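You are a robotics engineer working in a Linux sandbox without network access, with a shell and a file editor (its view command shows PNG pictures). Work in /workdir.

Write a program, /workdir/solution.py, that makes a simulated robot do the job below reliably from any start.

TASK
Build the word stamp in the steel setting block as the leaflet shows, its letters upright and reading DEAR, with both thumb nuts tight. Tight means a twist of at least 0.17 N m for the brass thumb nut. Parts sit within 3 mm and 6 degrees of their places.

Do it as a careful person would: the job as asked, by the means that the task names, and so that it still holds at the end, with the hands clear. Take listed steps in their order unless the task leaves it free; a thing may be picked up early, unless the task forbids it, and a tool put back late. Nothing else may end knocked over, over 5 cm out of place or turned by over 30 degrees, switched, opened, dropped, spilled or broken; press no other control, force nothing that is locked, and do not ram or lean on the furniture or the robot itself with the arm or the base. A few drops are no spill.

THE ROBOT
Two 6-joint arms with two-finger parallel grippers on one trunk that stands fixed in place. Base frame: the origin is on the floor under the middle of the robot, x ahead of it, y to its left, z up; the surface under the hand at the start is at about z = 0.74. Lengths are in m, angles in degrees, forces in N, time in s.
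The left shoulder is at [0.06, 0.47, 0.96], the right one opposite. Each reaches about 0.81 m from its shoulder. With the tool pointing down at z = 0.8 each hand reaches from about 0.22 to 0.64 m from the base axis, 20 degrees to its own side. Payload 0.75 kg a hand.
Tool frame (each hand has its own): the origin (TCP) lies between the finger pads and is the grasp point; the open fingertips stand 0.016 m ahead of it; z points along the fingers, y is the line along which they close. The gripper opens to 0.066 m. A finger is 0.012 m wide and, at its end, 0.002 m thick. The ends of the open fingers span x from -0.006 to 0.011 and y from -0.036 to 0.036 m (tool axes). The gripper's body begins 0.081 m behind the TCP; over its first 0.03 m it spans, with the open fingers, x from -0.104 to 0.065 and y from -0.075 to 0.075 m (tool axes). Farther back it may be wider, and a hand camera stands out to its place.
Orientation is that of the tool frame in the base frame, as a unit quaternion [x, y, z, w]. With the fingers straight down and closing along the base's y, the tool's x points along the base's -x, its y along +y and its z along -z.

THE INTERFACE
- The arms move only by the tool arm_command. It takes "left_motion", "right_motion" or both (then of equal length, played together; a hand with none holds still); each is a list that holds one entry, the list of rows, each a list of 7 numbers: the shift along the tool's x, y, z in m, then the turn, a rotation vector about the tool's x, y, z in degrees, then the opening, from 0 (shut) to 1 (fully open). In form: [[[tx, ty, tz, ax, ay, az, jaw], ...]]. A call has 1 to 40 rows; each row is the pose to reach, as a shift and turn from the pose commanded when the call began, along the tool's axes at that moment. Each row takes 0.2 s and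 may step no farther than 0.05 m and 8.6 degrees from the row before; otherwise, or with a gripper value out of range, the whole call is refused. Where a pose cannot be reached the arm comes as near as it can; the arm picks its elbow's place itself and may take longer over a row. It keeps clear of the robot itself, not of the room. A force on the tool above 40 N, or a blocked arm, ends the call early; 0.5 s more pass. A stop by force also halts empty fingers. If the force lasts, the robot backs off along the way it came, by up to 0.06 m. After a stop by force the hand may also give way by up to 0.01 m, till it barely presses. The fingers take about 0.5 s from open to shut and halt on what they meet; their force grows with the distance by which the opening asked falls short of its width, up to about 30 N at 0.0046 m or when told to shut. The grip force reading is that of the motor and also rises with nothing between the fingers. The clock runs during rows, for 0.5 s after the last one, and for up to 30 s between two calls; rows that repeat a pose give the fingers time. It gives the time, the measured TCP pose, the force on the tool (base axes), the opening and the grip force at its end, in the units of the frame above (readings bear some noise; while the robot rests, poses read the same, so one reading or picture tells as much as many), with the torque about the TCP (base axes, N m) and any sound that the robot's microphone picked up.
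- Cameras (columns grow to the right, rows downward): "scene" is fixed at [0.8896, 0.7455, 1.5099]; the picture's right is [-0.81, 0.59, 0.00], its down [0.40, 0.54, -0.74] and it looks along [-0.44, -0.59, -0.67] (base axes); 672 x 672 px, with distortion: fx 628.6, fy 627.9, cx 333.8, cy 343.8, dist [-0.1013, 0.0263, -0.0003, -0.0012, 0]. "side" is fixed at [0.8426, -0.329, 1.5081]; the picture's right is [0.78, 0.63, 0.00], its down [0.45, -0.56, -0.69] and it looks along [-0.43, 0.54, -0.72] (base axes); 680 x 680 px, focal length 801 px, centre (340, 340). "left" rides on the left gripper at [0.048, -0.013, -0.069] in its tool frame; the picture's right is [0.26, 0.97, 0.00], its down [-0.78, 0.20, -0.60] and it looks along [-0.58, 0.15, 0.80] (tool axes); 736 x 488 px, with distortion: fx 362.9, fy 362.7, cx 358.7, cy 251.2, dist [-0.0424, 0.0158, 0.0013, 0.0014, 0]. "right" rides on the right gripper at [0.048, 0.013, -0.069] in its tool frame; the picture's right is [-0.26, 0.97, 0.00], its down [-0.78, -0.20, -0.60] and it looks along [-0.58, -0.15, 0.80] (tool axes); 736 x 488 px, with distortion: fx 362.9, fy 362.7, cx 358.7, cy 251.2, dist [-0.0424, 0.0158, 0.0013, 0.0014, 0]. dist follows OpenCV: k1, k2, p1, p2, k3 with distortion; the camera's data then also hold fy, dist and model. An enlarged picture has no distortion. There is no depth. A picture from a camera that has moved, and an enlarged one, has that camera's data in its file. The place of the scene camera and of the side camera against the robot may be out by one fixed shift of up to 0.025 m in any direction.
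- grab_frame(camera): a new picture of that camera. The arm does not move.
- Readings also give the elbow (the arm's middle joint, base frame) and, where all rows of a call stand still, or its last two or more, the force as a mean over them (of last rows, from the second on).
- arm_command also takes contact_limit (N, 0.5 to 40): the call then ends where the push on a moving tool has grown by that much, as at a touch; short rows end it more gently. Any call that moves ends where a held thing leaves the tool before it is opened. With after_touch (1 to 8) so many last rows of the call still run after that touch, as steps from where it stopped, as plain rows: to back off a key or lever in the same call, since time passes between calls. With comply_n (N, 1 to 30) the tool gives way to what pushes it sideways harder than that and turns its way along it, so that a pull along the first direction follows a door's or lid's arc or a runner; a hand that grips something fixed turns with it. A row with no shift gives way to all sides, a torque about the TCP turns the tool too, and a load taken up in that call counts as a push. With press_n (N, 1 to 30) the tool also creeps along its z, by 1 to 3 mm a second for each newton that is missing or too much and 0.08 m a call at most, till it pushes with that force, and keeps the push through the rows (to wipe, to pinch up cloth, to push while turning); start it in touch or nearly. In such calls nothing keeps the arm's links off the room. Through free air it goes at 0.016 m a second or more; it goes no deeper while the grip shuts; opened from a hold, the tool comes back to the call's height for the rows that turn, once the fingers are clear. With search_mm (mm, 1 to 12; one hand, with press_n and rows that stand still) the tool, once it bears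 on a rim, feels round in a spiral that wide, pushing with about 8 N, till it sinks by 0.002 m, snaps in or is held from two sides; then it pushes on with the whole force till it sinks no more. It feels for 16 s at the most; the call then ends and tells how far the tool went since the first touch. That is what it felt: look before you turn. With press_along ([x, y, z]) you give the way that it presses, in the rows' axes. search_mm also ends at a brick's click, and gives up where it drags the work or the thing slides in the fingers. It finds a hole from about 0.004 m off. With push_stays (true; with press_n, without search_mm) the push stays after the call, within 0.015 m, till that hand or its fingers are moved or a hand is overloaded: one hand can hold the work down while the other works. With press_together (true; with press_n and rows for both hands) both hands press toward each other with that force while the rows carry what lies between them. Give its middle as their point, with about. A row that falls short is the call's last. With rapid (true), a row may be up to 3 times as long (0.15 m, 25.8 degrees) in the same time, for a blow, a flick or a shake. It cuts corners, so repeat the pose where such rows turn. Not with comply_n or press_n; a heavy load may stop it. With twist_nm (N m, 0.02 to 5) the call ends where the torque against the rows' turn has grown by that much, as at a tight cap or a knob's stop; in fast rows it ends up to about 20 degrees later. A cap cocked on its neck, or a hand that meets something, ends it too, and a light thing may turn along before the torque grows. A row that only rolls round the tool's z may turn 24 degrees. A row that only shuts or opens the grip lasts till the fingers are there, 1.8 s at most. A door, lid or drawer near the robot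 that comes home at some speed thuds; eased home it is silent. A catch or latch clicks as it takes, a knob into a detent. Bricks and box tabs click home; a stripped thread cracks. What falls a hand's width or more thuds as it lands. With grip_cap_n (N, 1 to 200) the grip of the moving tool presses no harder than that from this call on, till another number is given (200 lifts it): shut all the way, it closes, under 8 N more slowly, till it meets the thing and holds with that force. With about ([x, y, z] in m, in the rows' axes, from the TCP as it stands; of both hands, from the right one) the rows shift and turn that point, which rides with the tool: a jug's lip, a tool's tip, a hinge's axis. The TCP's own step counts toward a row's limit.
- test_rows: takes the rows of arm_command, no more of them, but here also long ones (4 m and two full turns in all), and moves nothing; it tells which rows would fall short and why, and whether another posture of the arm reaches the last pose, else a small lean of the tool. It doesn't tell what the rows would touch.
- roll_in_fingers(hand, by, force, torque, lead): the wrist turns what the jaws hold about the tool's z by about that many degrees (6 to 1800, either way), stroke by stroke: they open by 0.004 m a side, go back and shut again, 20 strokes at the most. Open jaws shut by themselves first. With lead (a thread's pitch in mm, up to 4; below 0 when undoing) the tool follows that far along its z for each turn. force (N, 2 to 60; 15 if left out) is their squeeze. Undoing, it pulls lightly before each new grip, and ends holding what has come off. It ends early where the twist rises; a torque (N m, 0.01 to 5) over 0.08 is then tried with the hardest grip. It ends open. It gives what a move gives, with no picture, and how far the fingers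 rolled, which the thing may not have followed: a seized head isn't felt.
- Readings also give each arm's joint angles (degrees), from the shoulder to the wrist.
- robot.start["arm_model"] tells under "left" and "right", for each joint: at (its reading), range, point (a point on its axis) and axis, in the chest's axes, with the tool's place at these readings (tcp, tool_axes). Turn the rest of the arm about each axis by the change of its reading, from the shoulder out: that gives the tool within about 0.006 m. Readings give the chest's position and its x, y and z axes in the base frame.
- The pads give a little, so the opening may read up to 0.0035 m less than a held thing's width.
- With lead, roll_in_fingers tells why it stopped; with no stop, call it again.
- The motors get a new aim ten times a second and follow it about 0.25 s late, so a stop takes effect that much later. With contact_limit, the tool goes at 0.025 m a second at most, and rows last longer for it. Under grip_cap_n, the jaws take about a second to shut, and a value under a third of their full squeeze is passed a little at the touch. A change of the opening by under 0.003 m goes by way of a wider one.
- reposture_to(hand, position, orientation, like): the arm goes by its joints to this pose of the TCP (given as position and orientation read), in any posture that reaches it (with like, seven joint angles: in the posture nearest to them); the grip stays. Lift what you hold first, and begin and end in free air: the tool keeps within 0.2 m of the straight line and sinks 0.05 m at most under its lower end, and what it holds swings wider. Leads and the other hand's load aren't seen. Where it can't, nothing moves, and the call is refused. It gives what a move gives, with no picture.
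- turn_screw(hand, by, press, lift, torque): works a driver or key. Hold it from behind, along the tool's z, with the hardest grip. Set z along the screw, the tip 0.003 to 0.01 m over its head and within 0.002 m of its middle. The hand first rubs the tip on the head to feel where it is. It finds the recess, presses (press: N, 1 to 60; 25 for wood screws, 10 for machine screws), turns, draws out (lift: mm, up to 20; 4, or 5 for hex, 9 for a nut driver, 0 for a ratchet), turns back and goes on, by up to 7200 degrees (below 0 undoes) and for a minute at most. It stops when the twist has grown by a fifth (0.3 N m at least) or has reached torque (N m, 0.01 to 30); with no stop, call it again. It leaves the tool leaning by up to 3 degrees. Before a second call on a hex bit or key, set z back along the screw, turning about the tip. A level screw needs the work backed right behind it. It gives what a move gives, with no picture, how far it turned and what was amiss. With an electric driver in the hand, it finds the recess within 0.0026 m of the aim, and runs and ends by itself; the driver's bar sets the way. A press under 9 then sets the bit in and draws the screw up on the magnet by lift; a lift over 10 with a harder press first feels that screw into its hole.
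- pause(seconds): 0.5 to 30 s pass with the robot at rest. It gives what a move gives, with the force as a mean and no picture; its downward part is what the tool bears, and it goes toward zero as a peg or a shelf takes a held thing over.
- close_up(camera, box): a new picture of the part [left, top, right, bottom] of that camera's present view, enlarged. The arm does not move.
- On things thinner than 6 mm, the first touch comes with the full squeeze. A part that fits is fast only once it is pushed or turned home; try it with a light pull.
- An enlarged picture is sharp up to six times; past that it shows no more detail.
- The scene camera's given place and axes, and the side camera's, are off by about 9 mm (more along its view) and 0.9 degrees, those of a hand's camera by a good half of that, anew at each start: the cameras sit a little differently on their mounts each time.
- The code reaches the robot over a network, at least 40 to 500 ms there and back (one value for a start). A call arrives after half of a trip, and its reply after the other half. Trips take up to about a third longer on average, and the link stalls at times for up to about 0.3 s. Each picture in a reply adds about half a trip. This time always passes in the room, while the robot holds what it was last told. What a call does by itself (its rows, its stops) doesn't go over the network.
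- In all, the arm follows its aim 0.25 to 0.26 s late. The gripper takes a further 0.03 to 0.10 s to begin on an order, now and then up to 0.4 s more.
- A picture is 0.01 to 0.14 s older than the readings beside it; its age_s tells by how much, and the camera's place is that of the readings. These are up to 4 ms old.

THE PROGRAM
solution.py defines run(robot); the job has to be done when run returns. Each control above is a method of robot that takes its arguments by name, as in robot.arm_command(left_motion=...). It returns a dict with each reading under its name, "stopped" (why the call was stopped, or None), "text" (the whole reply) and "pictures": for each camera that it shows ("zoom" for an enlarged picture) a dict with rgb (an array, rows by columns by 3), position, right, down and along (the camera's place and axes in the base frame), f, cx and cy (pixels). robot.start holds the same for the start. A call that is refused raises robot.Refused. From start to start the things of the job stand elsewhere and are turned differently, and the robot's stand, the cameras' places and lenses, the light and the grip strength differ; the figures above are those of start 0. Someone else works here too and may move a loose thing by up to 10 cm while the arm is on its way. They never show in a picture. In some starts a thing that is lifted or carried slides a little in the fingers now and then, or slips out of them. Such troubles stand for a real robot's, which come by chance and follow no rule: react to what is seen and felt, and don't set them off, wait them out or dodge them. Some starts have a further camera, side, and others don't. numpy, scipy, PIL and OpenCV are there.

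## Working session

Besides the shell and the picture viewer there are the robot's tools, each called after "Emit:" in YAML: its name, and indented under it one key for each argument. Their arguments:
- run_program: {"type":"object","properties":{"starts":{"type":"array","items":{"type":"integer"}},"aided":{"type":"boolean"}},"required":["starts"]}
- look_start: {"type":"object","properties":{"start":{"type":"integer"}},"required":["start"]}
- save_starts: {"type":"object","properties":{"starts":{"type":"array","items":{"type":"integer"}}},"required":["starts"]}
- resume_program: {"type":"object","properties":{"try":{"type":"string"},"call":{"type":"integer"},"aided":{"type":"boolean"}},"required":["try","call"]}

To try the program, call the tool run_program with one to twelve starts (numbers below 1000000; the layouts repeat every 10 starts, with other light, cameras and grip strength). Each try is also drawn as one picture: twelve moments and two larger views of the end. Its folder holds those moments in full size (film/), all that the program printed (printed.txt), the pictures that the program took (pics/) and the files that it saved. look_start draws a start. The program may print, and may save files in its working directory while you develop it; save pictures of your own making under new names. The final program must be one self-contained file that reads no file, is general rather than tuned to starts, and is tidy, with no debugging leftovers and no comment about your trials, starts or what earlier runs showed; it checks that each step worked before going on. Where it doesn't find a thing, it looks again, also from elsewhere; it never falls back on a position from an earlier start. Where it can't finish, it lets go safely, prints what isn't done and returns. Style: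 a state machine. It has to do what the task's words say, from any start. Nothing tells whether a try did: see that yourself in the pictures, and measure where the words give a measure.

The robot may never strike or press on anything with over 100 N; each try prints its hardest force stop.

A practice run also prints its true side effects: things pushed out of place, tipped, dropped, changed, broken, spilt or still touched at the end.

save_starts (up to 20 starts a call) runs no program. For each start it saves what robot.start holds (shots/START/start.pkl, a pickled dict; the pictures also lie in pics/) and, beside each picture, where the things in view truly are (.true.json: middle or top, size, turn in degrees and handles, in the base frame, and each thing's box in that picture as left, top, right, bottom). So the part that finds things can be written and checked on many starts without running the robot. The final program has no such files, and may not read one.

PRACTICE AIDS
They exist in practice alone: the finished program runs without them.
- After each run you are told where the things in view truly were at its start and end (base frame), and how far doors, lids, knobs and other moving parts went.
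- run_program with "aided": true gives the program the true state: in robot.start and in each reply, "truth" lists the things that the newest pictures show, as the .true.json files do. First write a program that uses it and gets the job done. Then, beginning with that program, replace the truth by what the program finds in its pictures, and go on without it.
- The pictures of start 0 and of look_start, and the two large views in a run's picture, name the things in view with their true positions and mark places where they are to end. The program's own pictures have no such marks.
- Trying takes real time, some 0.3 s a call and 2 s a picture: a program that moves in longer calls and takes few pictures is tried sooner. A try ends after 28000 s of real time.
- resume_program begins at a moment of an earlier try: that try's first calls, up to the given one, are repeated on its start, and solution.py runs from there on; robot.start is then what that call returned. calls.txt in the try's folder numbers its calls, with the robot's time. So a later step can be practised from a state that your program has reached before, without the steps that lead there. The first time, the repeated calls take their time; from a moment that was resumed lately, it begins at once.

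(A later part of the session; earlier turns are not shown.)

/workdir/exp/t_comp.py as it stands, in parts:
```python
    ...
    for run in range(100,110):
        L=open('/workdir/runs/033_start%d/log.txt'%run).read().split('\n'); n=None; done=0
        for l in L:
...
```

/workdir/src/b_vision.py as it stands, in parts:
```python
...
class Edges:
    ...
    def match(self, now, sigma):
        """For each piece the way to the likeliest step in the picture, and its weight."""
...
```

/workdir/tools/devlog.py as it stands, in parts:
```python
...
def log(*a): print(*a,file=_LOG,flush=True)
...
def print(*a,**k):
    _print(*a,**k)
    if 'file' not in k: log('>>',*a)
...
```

```bash
cd /workdir && cat > tools/scr.py <<'EOF'
"""scr.py run [from] [to]: screwing lines of a log"""
import sys,re
a=int(sys.argv[2]) if len(sys.argv)>2 else 0; b=int(sys.argv[3]) if len(sys.argv)>3 else 10**9; n=0; on=False; w=''
for l in open(sys.argv[1]+'/log.txt'):
    m=re.match(r'\s+#(\d+).* w (\S+) g (\S+)',l)
    if m: n=int(m[1]); w=m[2]+'/'+m[3]
    if l.startswith('=='): on='SCREW' in l or 'INSERT' in l and 'nut' in l
    if a<=n<=b and (on and re.match(r'\s+(roll|wound|sector|surprise|inserted)|==',l) or l.startswith(('!!','>>'))):
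        print(n,re.sub(r'\s+',' ',l).replace('[ ','[').replace(' ]',']').replace('stopped in ','').replace('; the commanded pose is now the measured one','').strip()[:190],w if 'roll*' in l else '')
EOF
python tools/scr.py runs/040_start116 480
```

```text
480 surprise setting block 29 
494 inserted True 6.9 
494 sector [1.7 -158.3] 
495 roll* q5 -158 twist 0.001 T 0.004 Fz -4 h 6.9 lvl 5.8 astray [-2.9 -0.6 4.8] lag [-1.39 -0.08] 23.4/33
499 >> The second nut is put in place. 
499 == SCREW second nut at 500 cpu 121 
501 surprise handle 32 
519 sector [1.49 -168.51] 
521 roll q5 1 twist -0.025 T -0.001 Fz 0 h 6.5 lvl 6.5 astray [-0.6 -0.1 -4.] lag [-0.71 -0.99] 
522 roll q5 -48 twist 0.025 T 0.026 Fz 1 h 6.5 lvl 6.5 astray [-0.8 -2.1 -1.] lag [-0.88 -0.24] 
523 roll q5 1 twist -0.007 T -0.036 Fz 0 h 6.5 lvl 6.5 astray [-0.4 -1.4 -2.8] lag [-0.93 -0.89] 
523 wound h 6.49 gap 3.65 handle frame [-2.68 0.13 28.56 -0. -2.2 0.39] block [464.72 116.43 115.91] 
526 roll* q5 -168 twist 0.004 T -0.011 Fz 3 h 6.5 lvl 1.1 astray [-0.7 1.5 -3.3] lag [-0.82 -0.63] 23.6/33
528 roll q5 1 twist -0.043 T 0.010 Fz 0 h 6.0 lvl 6.0 astray [1.3 -1.4 2.8] lag [-1.08 -0.08] 
528 wound h 6.20 gap 3.42 handle frame [-2.67 0.13 28.53 0.01 -2.17 0.38] block [464.94 116.59 115.87] 
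531 roll* q5 -168 twist 0.045 T 0.033 Fz 2 h 6.2 lvl 3.3 astray [0.1 0.6 -1.2] lag [-0.37 -0.79] 23.3/33
533 roll q5 1 twist -0.026 T -0.006 Fz 0 h 5.7 lvl 5.7 astray [-0.2 -0.8 -1.6] lag [-0.92 -0.33] 
533 wound h 5.70 gap 2.93 handle frame [-2.67 0.13 28.52 0.01 -2.16 0.38] block [465.03 116.65 115.87] 
536 roll* q5 -168 twist 0.038 T 0.020 Fz 5 h 5.7 lvl 0.8 astray [-0.6 0.2 -2.1] lag [-0.41 -0.] 23.8/34
538 roll q5 1 twist -0.019 T 0.009 Fz 0 h 5.2 lvl 5.2 astray [1. -1.4 1.1] lag [-1.15 -0.1] 
538 wound h 5.22 gap 2.46 handle frame [-2.67 0.13 28.52 0.01 -2.16 0.38] block [465.07 116.71 115.87] 
541 roll* q5 -168 twist 0.059 T 0.071 Fz 7 h 5.2 lvl 2.1 astray [1. 0. -0.4] lag [-0.71 0.05] 23.2/33
543 roll q5 1 twist -0.011 T 0.001 Fz -0 h 4.7 lvl 4.7 astray [0.8 -0.5 1.1] lag [-1.07 -0.27] 
543 wound h 4.73 gap 1.98 handle frame [-2.67 0.13 28.51 0.01 -2.15 0.38] block [465.09 116.75 115.87] 
546 roll* q5 -168 twist 0.042 T 0.024 Fz 3 h 4.7 lvl 2.7 astray [0.2 0.3 0.6] lag [-1.07 0.4] 23.4/33
548 roll q5 1 twist -0.039 T -0.008 Fz 0 h 4.3 lvl 4.3 astray [0.3 -0.2 1.5] lag [-0.88 -0.81] 
548 wound h 4.21 gap 1.47 handle frame [-2.67 0.13 28.51 0.01 -2.14 0.38] block [465.13 116.79 115.88] 
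551 roll* q5 -168 twist 0.037 T 0.044 Fz 3 h 4.2 lvl 2.9 astray [0.4 -0.1 1.6] lag [-0.49 -0.48] 23.9/33
553 roll q5 2 twist 0.006 T -0.034 Fz 0 h 3.7 lvl 3.7 astray [0.2 0.5 2.6] lag [-0.76 -0.22] 
553 wound h 3.66 gap 0.93 handle frame [-2.67 0.14 28.51 0. -2.14 0.38] block [465.12 116.82 115.86] 
556 roll* q5 -168 twist 0.038 T 0.018 Fz 3 h 3.7 lvl 2.8 astray [0.5 -0.2 2.] lag [-0.76 -0.06] 22.9/32
558 roll q5 1 twist -0.038 T 0.005 Fz 1 h 3.2 lvl 3.2 astray [0.2 -0.5 1.3] lag [-0.96 0.1] 
558 wound h 3.16 gap 0.43 handle frame [-2.67 0.14 28.51 0. -2.13 0.38] block [465.14 116.81 115.86] 
561 roll* q5 -168 twist 0.025 T -0.006 Fz 8 h 3.2 lvl 0.3 astray [-0.1 0.1 -0.5] lag [-0.16 -0.72] 23.8/33
563 roll q5 1 twist -0.043 T 0.009 Fz -0 h 2.7 lvl 2.7 astray [-0.4 0.2 -1.] lag [-0.9 0.09] 
563 wound h 2.56 gap -0.16 handle frame [-2.67 0.14 28.51 0. -2.12 0.39] block [465.12 116.82 115.86] 
566 roll* q5 -168 twist 0.047 T 0.054 Fz 9 h 2.6 lvl -2.5 astray [0. 0.2 -3.3] lag [-0.18 -0.64] 23.6/33
568 roll q5 1 twist -0.034 T 0.016 Fz 0 h 2.1 lvl 2.1 astray [-0.8 -0.3 -4.9] lag [-1.02 -0.35] 
569 roll q5 -48 twist 0.040 T 0.047 Fz -0 h 2.1 lvl 2.1 astray [-1.2 -1.1 -0.6] lag [-0.95 -0.76] 
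570 roll q5 1 twist -0.021 T 0.018 Fz 1 h 2.1 lvl 2.1 astray [-0.2 -0.7 1.1] lag [-0.89 -0.35] 
570 wound h 2.07 gap -0.64 handle frame [-2.67 0.14 28.51 0. -2.12 0.39] block [465.13 116.83 115.86] 
573 roll* q5 -168 twist 0.029 T 0.003 Fz 3 h 2.1 lvl -0.2 astray [0.7 0.6 -0.] lag [-0.4 -0.58] 23.7/33
575 roll q5 1 twist -0.004 T 0.010 Fz 1 h 1.6 lvl 1.6 astray [0.7 -0.2 -0.8] lag [-1.21 0.59] 
575 wound h 1.60 gap -1.11 handle frame [-2.67 0.14 28.51 -0. -2.11 0.39] block [465.15 116.83 115.86] 
578 roll* q5 -168 twist 0.004 T 0.025 Fz 8 h 1.6 lvl -2.8 astray [0.1 0.1 -2.] lag [-0.44 -0.29] 23.9/33
580 roll q5 1 twist -0.014 T 0.017 Fz 1 h 1.1 lvl 1.1 astray [0.1 -0.7 1.9] lag [-0.94 -0.15] 
580 wound h 0.96 gap -1.77 handle frame [-2.67 0.15 28.52 -0.03 -2.13 0.39] block [465.16 116.84 115.86] 
583 roll* q5 -115 twist 0.040 T 0.011 Fz -0 h 1.0 lvl -0.5 astray [1.2 0.6 1.] lag [-0.77 -0.9] 23.2/33
586 >> The second nut is run down. 
586 == SCREW second nut at 586 cpu 137 
606 sector [1.45 -168.55] 
608 roll q5 1 twist -0.017 T -0.007 Fz -3 h 1.1 lvl 1.1 astray [0. -0.8 -2.] lag [-1.92 -0.52] 
608 wound h 1.31 gap -0.99 handle frame [-2.52 0.07 28.2 0.23 -2.02 0.39] block [465.03 116.77 115.88] 
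611 roll* q5 -32 twist 0.049 T 0.035 Fz 0 h 1.3 lvl -1.4 astray [0.7 -0.8 0.1] lag [-1.67 -0.01] 23.3/33
612 roll* q5 -66 twist 0.054 T 0.083 Fz 0 h 1.3 lvl -1.4 astray [0.2 -0. 0.6] lag [-1.1 -0.99] 23.3/33
613 roll* q5 -98 twist 0.236 T 0.315 Fz 2 h 1.3 lvl -1.4 astray [-0. 0.8 0.5] lag [-0.48 -1.09] 23.4/33
616 >> The second nut is made snug. 
616 == SCREW first nut at 616 cpu 142 
617 surprise setting block 33 
627 sector [156.65 -153.35] 
629 roll q5 157 twist -0.037 T -0.048 Fz 0 h 1.9 lvl 1.9 astray [1. 0.9 -3.1] lag [-0.53 -0.44] 
629 wound h 1.93 gap 3.09 handle frame [-2.64 0.1 28.39 0.19 -1.85 0.38] block [465.24 115.89 115.79] 
632 roll* q5 119 twist 0.051 T 0.076 Fz 10 h 1.9 lvl -4.4 astray [0.5 0.6 -4.] lag [-0.09 -0.1] 23.2/32
633 roll* q5 80 twist 0.019 T 0.066 Fz 11 h 1.9 lvl -4.4 astray [0.2 -0.9 -4.5] lag [-0. -0.36] 23.2/34
634 roll* q5 42 twist 0.078 T 0.043 Fz 10 h 1.9 lvl -4.4 astray [-1. -1.9 -4.6] lag [0.06 -0.51] 23.2/33
635 roll* q5 2 twist 0.054 T 0.022 Fz 11 h 1.9 lvl -4.4 astray [-2.4 -1.5 -4.7] lag [0.02 -0.45] 23.2/34
636 roll* q5 -37 twist 0.038 T 0.027 Fz 9 h 1.9 lvl -4.4 astray [-2.9 -1. -4.9] lag [-0.02 -0.41] 23.2/33
637 roll* q5 -76 twist 0.030 T 0.033 Fz 10 h 1.9 lvl -4.4 astray [-3.1 0.1 -5.3] lag [-0.1 -0.35] 23.2/33
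638 roll* q5 -115 twist 0.016 T 0.063 Fz 8 h 1.9 lvl -4.4 astray [-2.7 1.4 -5.4] lag [-0.02 -0.52] 23.2/33
639 roll* q5 -153 twist 0.039 T 0.024 Fz 8 h 1.9 lvl -4.4 astray [-1.7 1.7 -5.4] lag [-0.11 -0.36] 23.2/33
641 roll q5 157 twist -0.007 T -0.019 Fz 0 h 1.1 lvl 1.1 astray [0.6 1.7 -0.8] lag [-0.96 -0.53] 
641 wound h 1.12 gap 2.28 handle frame [-2.64 0.1 28.39 0.21 -1.85 0.37] block [465.11 115.89 115.82] 
644 roll* q5 119 twist 0.009 T 0.032 Fz 8 h 1.1 lvl -2.3 astray [-0.5 0.7 -1.3] lag [-0.48 -0.29] 23.3/34
645 roll* q5 80 twist 0.016 T 0.033 Fz 10 h 1.1 lvl -2.3 astray [-0.6 -0.5 -1.5] lag [-0.44 -0.09] 23.3/33
646 roll* q5 41 twist 0.056 T 0.042 Fz 8 h 1.1 lvl -2.3 astray [-1.5 -1.5 -1.7] lag [-0.26 -0.41] 23.3/33
647 roll* q5 2 twist 0.015 T 0.031 Fz 7 h 1.1 lvl -2.3 astray [-2.1 -1.8 -3.3] lag [-0.2 -0.52] 23.3/33
648 roll* q5 -37 twist 0.021 T 0.073 Fz 10 h 1.1 lvl -2.3 astray [-2.7 -1.4 -3.8] lag [-0.25 -0.43] 23.3/33
649 roll* q5 -76 twist 0.025 T 0.083 Fz 9 h 1.1 lvl -2.3 astray [-3.2 -0.3 -3.7] lag [-0.26 -0.46] 23.3/33
650 roll* q5 -115 twist 0.022 T 0.035 Fz 5 h 1.1 lvl -2.3 astray [-2.9 1.1 -4.1] lag [-0.37 -0.39] 23.3/33
651 roll* q5 -153 twist 0.021 T 0.034 Fz 2 h 1.1 lvl -2.3 astray [-1.7 1.9 -4.2] lag [-0.47 -0.45] 23.3/33
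653 roll q5 157 twist -0.042 T -0.018 Fz -0 h 0.3 lvl 0.3 astray [-0.2 1.2 -0.9] lag [-0.87 -0.41] 
653 wound h 0.16 gap 1.31 handle frame [-2.64 0.1 28.4 0.21 -1.84 0.37] block [465.06 115.85 115.81] 
656 roll* q5 119 twist 0.054 T 0.058 Fz 4 h 0.2 lvl -3.7 astray [-0.8 0.6 -1.8] lag [-0.33 -0.3] 23.4/33
657 roll* q5 80 twist 0.058 T 0.086 Fz 10 h 0.2 lvl -3.7 astray [-0.6 -0.5 -2.2] lag [-0.28 -0.2] 23.4/33
658 roll* q5 41 twist 0.016 T 0.075 Fz 10 h 0.2 lvl -3.7 astray [-1.5 -1.6 -2.9] lag [-0.14 -0.51] 23.4/32
659 roll* q5 2 twist 0.046 T 0.063 Fz 9 h 0.2 lvl -3.7 astray [-2.1 -1.9 -3.8] lag [-0.19 -0.39] 23.4/33
660 roll* q5 -36 twist 0.096 T 0.087 Fz 7 h 0.2 lvl -3.7 astray [-3. -1.5 -4.] lag [-0.27 -0.35] 23.4/33
661 roll* q5 -76 twist 0.049 T 0.047 Fz 5 h 0.2 lvl -3.7 astray [-3.7 -0.3 -4.2] lag [-0.28 -0.51] 23.4/32
662 roll* q5 -114 twist 0.051 T 0.103 Fz 5 h 0.2 lvl -3.7 astray [-3.6 0.8 -4.4] lag [-0.41 -0.34] 23.4/33
663 roll* q5 -152 twist 0.103 T 0.152 Fz 4 h 0.2 lvl -3.7 astray [-2.5 1.9 -4.3] lag [-0.55 -0.31] 23.4/33
665 roll q5 157 twist -0.021 T -0.050 Fz -1 h -0.5 lvl -0.5 astray [0.9 1.6 -0.7] lag [-0.89 -0.55] 
665 wound h -0.47 gap 0.66 handle frame [-2.64 0.1 28.41 0.22 -1.84 0.37] block [465.03 115.85 115.8] 
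668 roll* q5 120 twist 0.187 T 0.251 Fz 6 h -0.5 lvl -3.8 astray [-2.1 1. -1.4] lag [-0.46 -0.24] 23.7/33
669 roll* q5 82 twist 0.181 T 0.208 Fz 12 h -0.5 lvl -3.8 astray [-7.3 0. -2.9] lag [-0.52 -0.27] 21.9/32
669 !! TROUBLE the hand was pushed off the first nut 
669 >> screw: the hand was pushed off the first nut 
672 == SCREW first nut at 672 cpu 151 
673 surprise handle 40 
675 surprise handle 29 
682 sector [156.74 -153.26] 
684 roll q5 157 twist -0.015 T 0.010 Fz 0 h -0.4 lvl -0.4 astray [1. 1.4 -2.4] lag [-0.56 -0.57] 
684 wound h -0.24 gap 0.79 handle frame [-2.61 0.1 28.46 0.27 -1.77 0.35] block [465.08 115.78 115.69] 
687 roll* q5 120 twist 0.176 T 0.250 Fz 9 h -0.2 lvl -5.6 astray [-3.7 1.1 -3.5] lag [-0.07 -0.23] 23.6/33
688 roll* q5 81 twist 0.117 T 0.211 Fz 14 h -0.2 lvl -5.6 astray [-11. 0.2 -3.9] lag [-0.18 -0.12] 19.1/33
688 !! TROUBLE the hand was pushed off the first nut 
688 >> screw: the hand was pushed off the first nut 
691 == SCREW first nut at 691 cpu 156 
692 surprise handle 34 
694 surprise handle 29 
701 sector [156.48 -153.52] 
703 roll q5 156 twist -0.056 T -0.067 Fz 0 h -0.2 lvl -0.2 astray [-0.8 2.5 -2.9] lag [-0.52 -0.35] 
703 wound h -0.21 gap 0.75 handle frame [-2.6 0.09 28.48 0.32 -1.73 0.35] block [465.17 115.72 115.59] 
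706 roll* q5 119 twist 0.052 T 0.144 Fz 7 h -0.2 lvl -6.1 astray [-4.8 0.8 -4.3] lag [-0.14 -0.18] 23.4/33
707 roll* q5 81 twist 0.117 T 0.206 Fz 13 h -0.2 lvl -6.1 astray [-10.7 0.2 -4.5] lag [-0.18 -0.15] 17.9/33
707 !! TROUBLE the hand was pushed off the first nut 
707 >> screw: the hand was pushed off the first nut 
710 == SCREW first nut at 710 cpu 161 
711 surprise handle 40 
711 surprise setting block 73 
711 surprise frame 20 
713 surprise handle 30 
718 sector [155.35 -154.65] 
720 roll q5 155 twist -0.057 T -0.035 Fz 1 h 0.1 lvl 0.1 astray [-0.7 0.6 -1.4] lag [-0.57 -0.31] 
720 wound h 0.17 gap 1.14 handle frame [-2.6 0.09 28.48 0.31 -1.73 0.35] block [466.27 116.12 114.49] 
723 roll* q5 126 twist 0.000 T -0.039 Fz -1 h 0.2 lvl -4.8 astray [-2.7 1.4 -3.2] lag [-0.16 -0.12] row 14 (left hand): the torque grew by the amount asked 23.6/34
727 >> The first nut is tightened. 
727 == SCREW second nut at 727 cpu 166 
743 sector [0. -160.] 
745 roll q5 -0 twist -0.018 T 0.007 Fz 0 h 1.2 lvl 1.2 astray [-2. -1.3 -5.5] lag [-0.73 -0.75] 
746 roll q5 -50 twist 0.003 T 0.037 Fz 0 h 1.2 lvl 1.2 astray [-1.2 -2. -0.2] lag [-0.82 -0.34] 
747 roll q5 -1 twist -0.058 T -0.021 Fz 1 h 1.2 lvl 1.2 astray [-0.4 -0.9 -0.1] lag [-0.64 -0.84] 
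747 wound h 1.09 gap -1.22 handle frame [-2.59 0.1 28.49 0.31 -1.73 0.35] block [466.64 116.2 114.48] 
750 roll* q5 -31 twist 0.094 T 0.113 Fz 3 h 1.1 lvl -1.7 astray [1.4 0.4 -0.8] lag [-0.7 -0.23] 23.3/33
751 roll* q5 -37 twist 0.000 T -0.086 Fz -0 h 1.1 lvl -1.7 astray [2.7 0.6 -0.9] lag [-0.35 -0.12] row 6 (left hand): the torque grew by the amount asked 23.3/33
755 >> The second nut is tightened. 
757 >> Not done: the handle is not put in place. 
```

```bash
cd /workdir && wc -l src/*.py && ls runs | tail -30
```

```text
  173 src/a_geom.py
  225 src/b_vision.py
   51 src/c_kin.py
  196 src/d_parts.py
  144 src/e_belief.py
  189 src/f_eyes.py
  177 src/g_arm.py
  220 src/h_plan.py
  397 src/i_skills.py
  282 src/j_job.py
 2054 total
032_start30
033_start100
033_start101
033_start102
033_start103
033_start104
033_start105
033_start106
033_start107
033_start108
033_start109
034_start100
035_start100
036_start100
037_start100
037_start106
038_start100
039_start100
040_start110
040_start111
040_start112
040_start113
040_start114
040_start115
040_start116
040_start117
040_start118
040_start119
040_start120
040_start121
```

```bash
cd /workdir && cat src/a_geom.py src/b_vision.py src/c_kin.py
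```

```text
import copy
import enum
import itertools

import cv2
import numpy as np
from scipy.spatial import ConvexHull
from scipy.spatial.transform import Rotation

MM = 1e-3
UP = np.array([0.0, 0.0, 1.0])


# ---------------------------------------------------------------- geometry

def pose(rot=None, at=(0, 0, 0)):
    out = np.eye(4)
    if rot is not None:
        out[:3, :3] = rot
    out[:3, 3] = at
    return out


def shift(x=0.0, y=0.0, z=0.0):
    return pose(None, (x, y, z))


def rotation(vector):
    return cv2.Rodrigues(np.asarray(vector, float))[0]


def rotvec(rot):
    return Rotation.from_matrix(rot[:3, :3]).as_rotvec()


def turn(axis, degrees):
    return pose(rotation(np.eye(3)['xyz'.index(axis)] * np.radians(degrees)))


def inv(t):
    return pose(t[:3, :3].T, -t[:3, :3].T @ t[:3, 3])


def apply(t, points):
    return np.asarray(points, float) @ t[:3, :3].T + t[:3, 3]


def unit(v):
    v = np.asarray(v, float)
    return v / np.maximum(np.linalg.norm(v, axis=-1, keepdims=True), 1e-12)


def wrap(degrees, period=360.0):
    return (degrees + period / 2) % period - period / 2


def yaw_of(t):
    return np.degrees(np.arctan2(t[1, 0] - t[0, 1], t[0, 0] + t[1, 1]))


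def angle_between(a, b):
    return np.degrees(np.arccos(np.clip(unit(a) @ unit(b), -1, 1)))


def step_of(t):
    """A pose as six numbers: shift and rotation vector."""
    return np.r_[t[:3, 3], rotvec(t)]


def pose_of(step):
    return pose(rotation(step[3:]), step[:3])


def adjoint(t):
    """Carries a small shift and turn from the frame t into the frame that t is given in."""
    rot = t[:3, :3]
    return np.block([[rot, np.cross(t[:3, 3], rot.T).T], [np.zeros((3, 3)), rot]])


def spread(mm, degrees):
    """The covariance of a pose from its standard errors along and about the three axes."""
    return np.diag(np.r_[np.ones(3) * mm * MM, np.ones(3) * np.radians(degrees)] ** 2)


class Solid:
    """A convex body."""

    BEVELS = unit([d for d in itertools.product((-2, -1, 0, 1, 2), repeat=3) if 2 in np.abs(d)])

    def __init__(self, points):
        self.points = np.asarray(points, float)
        self.low, self.high = self.points.min(axis=0), self.points.max(axis=0)
        self.planes = np.unique(np.round(ConvexHull(self.points).equations, 6), axis=0)
        self.fence = np.vstack([self.planes, np.c_[self.BEVELS, -(self.points @ self.BEVELS.T).max(axis=0)]])

    def distance(self, points):
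        return (points @ self.fence[:, :3].T + self.fence[:, 3]).max(axis=-1)

    def hides(self, eye, points, margin):
        """Which of the points lie behind the body, grown by margin, as seen from eye."""
        at_eye = self.planes[:, :3] @ eye + self.planes[:, 3] - margin
        rate = self.planes[:, :3] @ (points - eye).T + 1e-12
        cross = -at_eye[:, None] / rate
        return np.where(rate < 0, cross, 0).max(axis=0) < np.where(rate > 0, np.minimum(cross, 1), 1).min(axis=0)


def hull(points):
    return Solid(np.array(points, float) * MM)


def box(x0, x1, y0, y1, z0, z1):
    return hull(list(itertools.product((x0, x1), (y0, y1), (z0, z1))))


def drum(x, *rings):
    """An upright round body at x through rings (z, radius)."""
    around = np.linspace(0, 2 * np.pi, 12, endpoint=False)
    return hull([(x + r * np.cos(a), r * np.sin(a), z) for z, r in rings for a in around])


def outline(corners, z):
    """The closed chain of edges through corners (x, y) at height z."""
    points = [(x, y, z) for x, y in corners]
    return [(points[i - 1], points[i]) for i in range(len(points))]


def rectangle(length, width, z, x=0.0):
    return outline([(x + i * length / 2, j * width / 2) for i, j in ((-1, -1), (1, -1), (1, 1), (-1, 1))], z)


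def uprights(length, width, z0, z1):
    return [((i * length / 2, j * width / 2, z0), (i * length / 2, j * width / 2, z1))
            for i in (-1, 1) for j in (-1, 1)]


class Shape:
    """What a camera can see of a part, given in mm, with the origin in the middle of its foot.

    lines: straight edges; rings: level circles (x, z, radius); rods: upright round bodies whose
    flanks show (x, radius, z0, z1); balls: (z, radius); solids: convex bodies that hide edges.
    """

    def __init__(self, lines=(), rings=(), rods=(), balls=(), solids=()):
        self.lines = np.array(lines, float).reshape(-1, 2, 3) * MM
        self.rings, self.rods, self.balls = (np.array(v, float) * MM for v in (rings, rods, balls))
        self.solids = list(solids)

    def pieces(self, eye, length):
        """The edges as seen from eye, cut into pieces of about this length: middles and half spans."""
        lines = list(self.lines)
        for x, radius, z0, z1 in self.rods:
            toward = eye[:2] - (x, 0)
            opening = np.arccos(min(1.0, radius / max(np.linalg.norm(toward), 1e-9)))
            for a in np.arctan2(toward[1], toward[0]) + np.array([opening, -opening]):
                lines.append(np.array([(x + radius * np.cos(a), radius * np.sin(a), z) for z in (z0, z1)]))
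        circles = [(np.array([x, 0, z]), radius, np.eye(3)[0], np.eye(3)[1]) for x, z, radius in self.rings]
        for z, radius in self.balls:
            toward = eye - (0, 0, z)
            sine = radius / np.linalg.norm(toward)
            across = unit(np.cross(toward, (0.3, 0.9, 0.1)))
            circles.append(((0, 0, z) + toward * sine ** 2, radius * np.sqrt(1 - sine ** 2),
                            across, np.cross(unit(toward), across)))
        middles, spans = [], []
        for a, b in lines:
            count = max(1, int(round(np.linalg.norm(b - a) / length)))
            middles.append(a + (b - a) * ((np.arange(count) + 0.5) / count)[:, None])
            spans.append(np.tile((b - a) / count * 0.36, (count, 1)))
        for centre, radius, e1, e2 in circles:
            count = max(10, int(round(2 * np.pi * radius / length)))
            a = np.linspace(0, 2 * np.pi, count, endpoint=False)[:, None]
            middles.append(centre + radius * (np.cos(a) * e1 + np.sin(a) * e2))
            spans.append(radius * min(0.12, 2.2 / count) * (np.cos(a) * e2 - np.sin(a) * e1))
        return np.vstack(middles), np.vstack(spans)


# ---------------------------------------------------------------- pictures and edge fitting

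class Picture:
    """One picture with its lens. Points are given in the camera's own frame."""

    def __init__(self, data):
        self.rgb = np.asarray(data['rgb'], np.float32)
        self.height, self.width = self.rgb.shape[:2]
        self.f = np.array([data['f'], data.get('fy', data['f'])], float)
        self.centre = np.array([data['cx'], data['cy']], float) - 0.5
        self.dist = np.array(data.get('dist', np.zeros(5)), float)
        axes = np.array([data['right'], data['down'], data['along']], float).T
        self.given = pose(Rotation.from_matrix(axes).as_matrix(), data['position'])
        self.smooth = cv2.GaussianBlur(self.rgb, (0, 0), 0.6)

    def pixels(self, points):
        depth = np.maximum(points[..., 2], 1e-4)
        x, y = points[..., 0] / depth, points[..., 1] / depth
        k1, k2, p1, p2, k3 = self.dist.tolist()
        r2 = np.minimum(x * x + y * y, 2.5)
        gain = 1 + r2 * (k1 + r2 * (k2 + r2 * k3))
        u = x * gain + 2 * p1 * x * y + p2 * (r2 + 2 * x * x)
        v = y * gain + 2 * p2 * x * y + p1 * (r2 + 2 * y * y)
        return np.stack([u, v], axis=-1) * self.f + self.centre

    def rays(self, pixels):
        lens = np.array([[self.f[0], 0, self.centre[0]], [0, self.f[1], self.centre[1]], [0, 0, 1]])
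        flat = cv2.undistortPoints(np.asarray(pixels, float).reshape(-1, 1, 2), lens, self.dist)[:, 0]
        return np.c_[flat, np.ones(len(flat))]

    def inside(self, pixels, margin=3):
        u, v = pixels[..., 0], pixels[..., 1]
        return (u > margin) & (u < self.width - 1 - margin) & (v > margin) & (v < self.height - 1 - margin)

    def sample(self, pixels, image=None):
        grid = np.asarray(pixels, np.float32)
        flat = grid.reshape(grid.shape[0], -1, 2)
        image = self.smooth if image is None else image
        out = cv2.remap(image, flat, None, cv2.INTER_LINEAR, borderMode=cv2.BORDER_REPLICATE)
        return out.reshape(grid.shape[:-1] + image.shape[2:])


def directions(image, blur):
    """For each pixel the direction of its edge as a doubled angle, of length 1 on a clear edge."""
    soft = cv2.GaussianBlur(image, (0, 0), max(0.6, blur / 2))
    add = np.ones((1, 3))
    gain = (max(1.0, blur / 1.5) / 4 / (25 + 0.12 * cv2.transform(soft, add))) ** 2
    gx, gy = cv2.Sobel(soft, -1, 1, 0), cv2.Sobel(soft, -1, 0, 1)
    xx, yy, xy = (cv2.transform(a * b, add) * gain for a, b in ((gx, gx), (gy, gy), (gx, gy)))
    total = xx + yy + 0.04
    return cv2.GaussianBlur(cv2.merge([(xx - yy) / total, 2 * xy / total]), (0, 0), blur)


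def doubled(along):
    """The doubled angle of the normal to edges that run along these directions."""
    t = unit(along)
    return np.c_[t[:, 1] ** 2 - t[:, 0] ** 2, -2 * t[:, 0] * t[:, 1]]


def unhidden(points, bodies):
    """Which points (camera frame) are behind none of bodies: (solids, pose in the camera, margin)."""
    seen = points[:, 2] > 0.01
    for solids, place, margin in bodies:
        back = inv(place)
        local = apply(back, points)
        for solid in solids:
            seen &= ~solid.hides(back[:3, 3], local, margin)
    return seen


class Edges:
    """The visible edge pieces of a shape at a guessed pose, and the steps in the picture near each."""

    def __init__(self, picture, shape, place, others, reach, piece_px=11):
        self.picture = picture
        eye = inv(place)[:3, 3]
        length = np.clip(piece_px * np.linalg.norm(eye - (0, 0, 0.015)) / picture.f[0], 1.5 * MM, 8 * MM)
        middles, spans = shape.pieces(eye, length)
        facing = unhidden(apply(place, middles), [(shape.solids, place, -0.3 * MM)])
        self.possible = facing.sum()
        ends = [apply(place, middles + k * spans) for k in (-1, 1)]
        first, last = picture.pixels(ends[0]), picture.pixels(ends[1])
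        keep = picture.inside(first) & picture.inside(last) & (np.linalg.norm(last - first, axis=1) > 1.5)
        keep &= facing & unhidden(ends[0], others) & unhidden(ends[1], others)
        self.points = middles[keep]
        self.count = len(self.points)
        if not self.count:
            return
        self.origin = picture.pixels(apply(place, self.points))
        self.half = half = (last - first)[keep] / 2
        self.normal = unit(half[:, ::-1] * (1, -1))
        self.offsets = np.arange(-reach, reach + 0.25, 0.5)
        wide = np.arange(-reach - 1, reach + 1.25, 0.5)
        grid = (self.origin[:, None, None] + wide[None, :, None, None] * self.normal[:, None, None]
                + np.linspace(-1, 1, 7)[None, None, :, None] * half[:, None, None])
        profile = picture.sample(grid).mean(axis=2)
        step = np.linalg.norm(profile[:, 4:] - profile[:, :-4], axis=2)
        self.step = step / (25 + 0.35 * (profile[:, 4:] + profile[:, :-4]).mean(axis=2) / 2)
        middle, before, after = self.step[:, 1:-1], self.step[:, :-2], self.step[:, 2:]
        peak = (middle > before) & (middle >= after) & (middle > 0.08)
        self.strength = np.where(peak, middle / (middle + 0.35), 0)
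        bend = np.minimum(before - 2 * middle + after, -1e-6)
        self.peaks = self.offsets[1:-1] + 0.5 * np.clip(0.5 * (before - after) / bend, -1, 1)

    def moved(self, points):
        """How far along their normals the pieces lie from where they were sought (camera frame)."""
        return ((self.picture.pixels(points) - self.origin) * self.normal).sum(axis=-1)

    def rates(self, place):
        """Pixels along the normals for each of the six small moves of the shape in its own frame."""
        now = self.moved(apply(place, self.points))
        return np.stack([(self.moved(apply(place @ pose_of(d), self.points)) - now) / 1e-5
                         for d in np.eye(6) * 1e-5], axis=1), now

    def match(self, now, sigma):
        """For each piece the way to the likeliest step in the picture, and its weight."""
        gap = self.peaks - now[:, None]
        score = self.strength / (1 + (gap / sigma) ** 2) ** 2
        best = score.argmax(axis=1)
        rows = np.arange(self.count)
        return gap[rows, best], score[rows, best]


def hunt(picture, shape, place, cov, others):
    """The pose near place whose edges lie best on the picture's, from a cloud of tries that shrinks."""
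    edges = Edges(picture, shape, place, others, 2, piece_px=9)
    if edges.count < 8:
        return place
    pick = np.linspace(0, edges.count - 1, min(edges.count, 140)).astype(int)
    points, normals, origin = edges.points[pick], doubled(edges.half[pick]), edges.origin[pick]
    root = np.linalg.cholesky(cov)
    levers = np.array([((d[:3] + np.cross(d[3:], points)) @ place[:3, :3].T).ravel() for d in np.eye(6)])

    def project(tries):
        moved = (tries @ root.T @ levers).reshape(len(tries), -1, 3) + apply(place, points)
        return picture.pixels(moved.astype(np.float32))

    random = np.random.default_rng(0)
    tries = np.vstack([np.zeros(6), random.standard_normal((3000, 6)) * 1.3])
    scatter = np.sqrt(((project(tries[:100]) - origin) ** 2).sum(axis=2).mean())
    width = 1.3
    while scatter > 2.5:
        field = directions(picture.rgb, min(max(1.0, scatter / 6), 6.0))
        pixels = project(tries)
        found = picture.sample(pixels, field) * picture.inside(pixels)[..., None]
        score = found.reshape(len(tries), -1) @ normals.ravel() / len(points)
        best = tries[np.argsort(0.002 * (tries ** 2).sum(axis=1) - score)[:30]]
        scatter, width = scatter / 2.2, width / 2.2
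        tries = np.vstack([best, np.repeat(best, 50, axis=0) + random.standard_normal((1500, 6)) * width])
    return place @ pose_of(root @ tries[0])


class Sight:
    """The pose of a shape in a picture, fitted to its edges from start under a prior (place, cov).

    score is the share of its visible edges that were found; weakest is that share among the edges along it
    or among those across it, whichever is less. The picture alone asks for the move d from self.place that
    makes d'.info.d / 2 - pull.d smallest.
    """

    def __init__(self, picture, shape, place, cov, start, others):
        self.place, self.score, self.weakest = start, 0.0, 0.0
        firmness = np.linalg.inv(cov)
        for reach, sigma in ((9, 3.5), (6, 2.0), (4, 1.0), (3, 0.8)):
            edges = Edges(picture, shape, self.place, others, reach)
            if edges.count < 8:
                return
            rates, now = edges.rates(self.place)
            off, move = step_of(inv(place) @ self.place), np.zeros(6)
            for _ in range(5):
                gap, weight = edges.match(now + rates @ move, sigma)
                self.info = rates.T @ (rates * weight[:, None]) * 3
                ask = rates.T @ (weight * gap) * 3 - firmness @ (off + move)
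                move += np.linalg.solve(self.info + firmness, ask)
            self.place = self.place @ pose_of(move)
        self.pull = firmness @ (off + move)
        found, across = (np.abs(gap) < 1.2) & (weight > 0.1), unit(rates[:, :2]) ** 2
        self.score = found.mean()
        self.weakest = ((found @ across + 3 * self.score) / (across.sum(axis=0) + 3)).min()


def scan(picture, look, table, bounds, others, keep):
    """Likely poses (camera frame) of a part that stands on the plane table, within bounds of it.

    The picture is laid flat at the height of the part's face, and the face's edges are tried there.
    """
    middles, spans = look.shape.pieces(np.array([0.0, 0.0, 1.0]), look.grain * MM)
    flat = (np.abs(middles[:, 2] - look.face * MM) < 1.5 * MM) & (spans[:, 2] == 0)
    grain = look.grain * MM
    middles, spans = middles[flat, :2] / grain, spans[flat, :2]
    half = int(np.linalg.norm(middles, axis=1).max()) + 2
    xs, ys = (np.arange(low - half * grain, high + half * grain, grain) for low, high in bounds)
    grid = apply(table, np.dstack([*np.meshgrid(xs, ys), np.full((len(ys), len(xs)), look.face * MM)]))
    pixels = picture.pixels(grid)
    seen = picture.inside(pixels) & (grid[..., 2] > 0.4 * np.linalg.norm(grid, axis=2))
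    sparse = grid[::4, ::4]
    free = unhidden(sparse.reshape(-1, 3), others).reshape(sparse.shape[:2]).astype(np.uint8)
    seen &= cv2.resize(cv2.erode(free, None), None, fx=4, fy=4)[:len(ys), :len(xs)] > 0
    if not seen.any():
        return []
    rows, columns = np.nonzero(seen)
    top, left = max(rows.min() - 2 * half, 0), max(columns.min() - 2 * half, 0)
    crop = np.s_[top:rows.max() + 2 * half + 1, left:columns.max() + 2 * half + 1]
    shrink = grain * picture.f[0] / np.median(np.linalg.norm(grid[seen], axis=1))
    source = cv2.GaussianBlur(picture.rgb, (0, 0), max(0.3, 0.4 * shrink))
    field = directions(picture.sample(pixels[crop], source), 0.8) * seen[crop][..., None]
    best = best_yaw = None
    for yaw in look.yaws:
        rot = turn('z', yaw)[:2, :2]
        cells = np.rint(middles @ rot.T).astype(int) + half
        stencil = np.zeros((2 * half + 1, 2 * half + 1, 2), np.float32)
        np.add.at(stencil, (cells[:, 1], cells[:, 0]), doubled(spans @ rot.T))
        response = cv2.matchTemplate(field, stencil, cv2.TM_CCORR) / len(cells)
        if best is None:
            best, best_yaw = response, np.zeros(response.shape)
        best_yaw[response > best] = yaw
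        best = np.maximum(best, response)
    found = []
    while len(found) < keep and best.max() > look.faintest:
        row, column = np.unravel_index(best.argmax(), best.shape)
        found.append(table @ shift(xs[left + column + half], ys[top + row + half]) @ turn('z', best_yaw[row, column]))
        cv2.circle(best, (int(column), int(row)), int(0.012 / grain), 0, -1)
    return found


# ---------------------------------------------------------------- kinematics

SIDES = {'left': 1, 'right': -1}
UPPER_ARM, FOREARM, HAND = (0.05967, 0.3), 0.3, 0.1997
STRETCH = np.hypot(*UPPER_ARM) + FOREARM
LIMITS = np.array([(-175, 175), (-104, 70), (2, 178), (-175, 175), (-105, 126), (-175, 175)], float)


def shoulder_of(sign):
    return np.array([0.06, 0.47 * sign, 0.96])


def links(sign, q):
    """The frames of shoulder, elbow, wrist and tool at joint angles q."""
    shoulder = pose(None, shoulder_of(sign)) @ turn('z', -sign * q[0]) @ turn('y', q[1])
    elbow = shoulder @ shift(UPPER_ARM[0], 0, UPPER_ARM[1]) @ turn('y', q[2] - 90)
    wrist = elbow @ shift(FOREARM) @ turn('x', -sign * q[3]) @ turn('y', q[4])
    return shoulder, elbow, wrist, wrist @ shift(HAND) @ turn('x', -sign * q[5]) @ turn('y', 90)


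def tool_at(sign, q):
    return links(sign, q)[3]


def joints_for(sign, tool):
    """The joint angles for a tool pose with the elbow up; a wrist out of reach is drawn in."""
    to_wrist = tool[:3, 3] - HAND * tool[:3, 2] - shoulder_of(sign)
    upper, bend = np.hypot(*UPPER_ARM), np.arctan2(*UPPER_ARM)
    far = min(np.linalg.norm(to_wrist), STRETCH)
    at_shoulder = np.arccos(np.clip((upper ** 2 + far ** 2 - FOREARM ** 2) / (2 * upper * far), -1, 1))
    at_elbow = np.arccos(np.clip((far ** 2 - upper ** 2 - FOREARM ** 2) / (2 * upper * FOREARM), -1, 1))
    q = np.degrees([-sign * np.arctan2(to_wrist[1], to_wrist[0]),
                    np.arctan2(np.hypot(*to_wrist[:2]), to_wrist[2]) - at_shoulder - bend, at_elbow + bend])
    m = inv(turn('z', -sign * q[0]) @ turn('y', q[1] + q[2] - 90)) @ tool @ turn('y', -90)
    return np.r_[q, np.degrees([-sign * np.arctan2(m[1, 0], -m[2, 0]), np.arccos(np.clip(m[0, 0], -1, 1)),
                                -sign * np.arctan2(m[0, 1], m[0, 2])])]


def jacobian(sign, q):
    """The tool's shift (m) and turn (rad), in base axes, for one radian of each joint."""
    shoulder, elbow, wrist, tool = links(sign, q)
    axes = np.array([-sign * UP, shoulder[:3, 1], elbow[:3, 1], -sign * elbow[:3, 0], wrist[:3, 1], -sign * wrist[:3, 0]])
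    points = np.array([f[:3, 3] for f in (shoulder, shoulder, elbow, elbow, wrist, wrist)])
    return np.vstack([np.cross(axes, tool[:3, 3] - points).T, axes.T])


def hanging(at, yaw):
    """The tool pointing down at this place; at yaw 0 its camera looks along the base's x."""
    return pose(None, at) @ turn('z', yaw) @ turn('y', 180)
```

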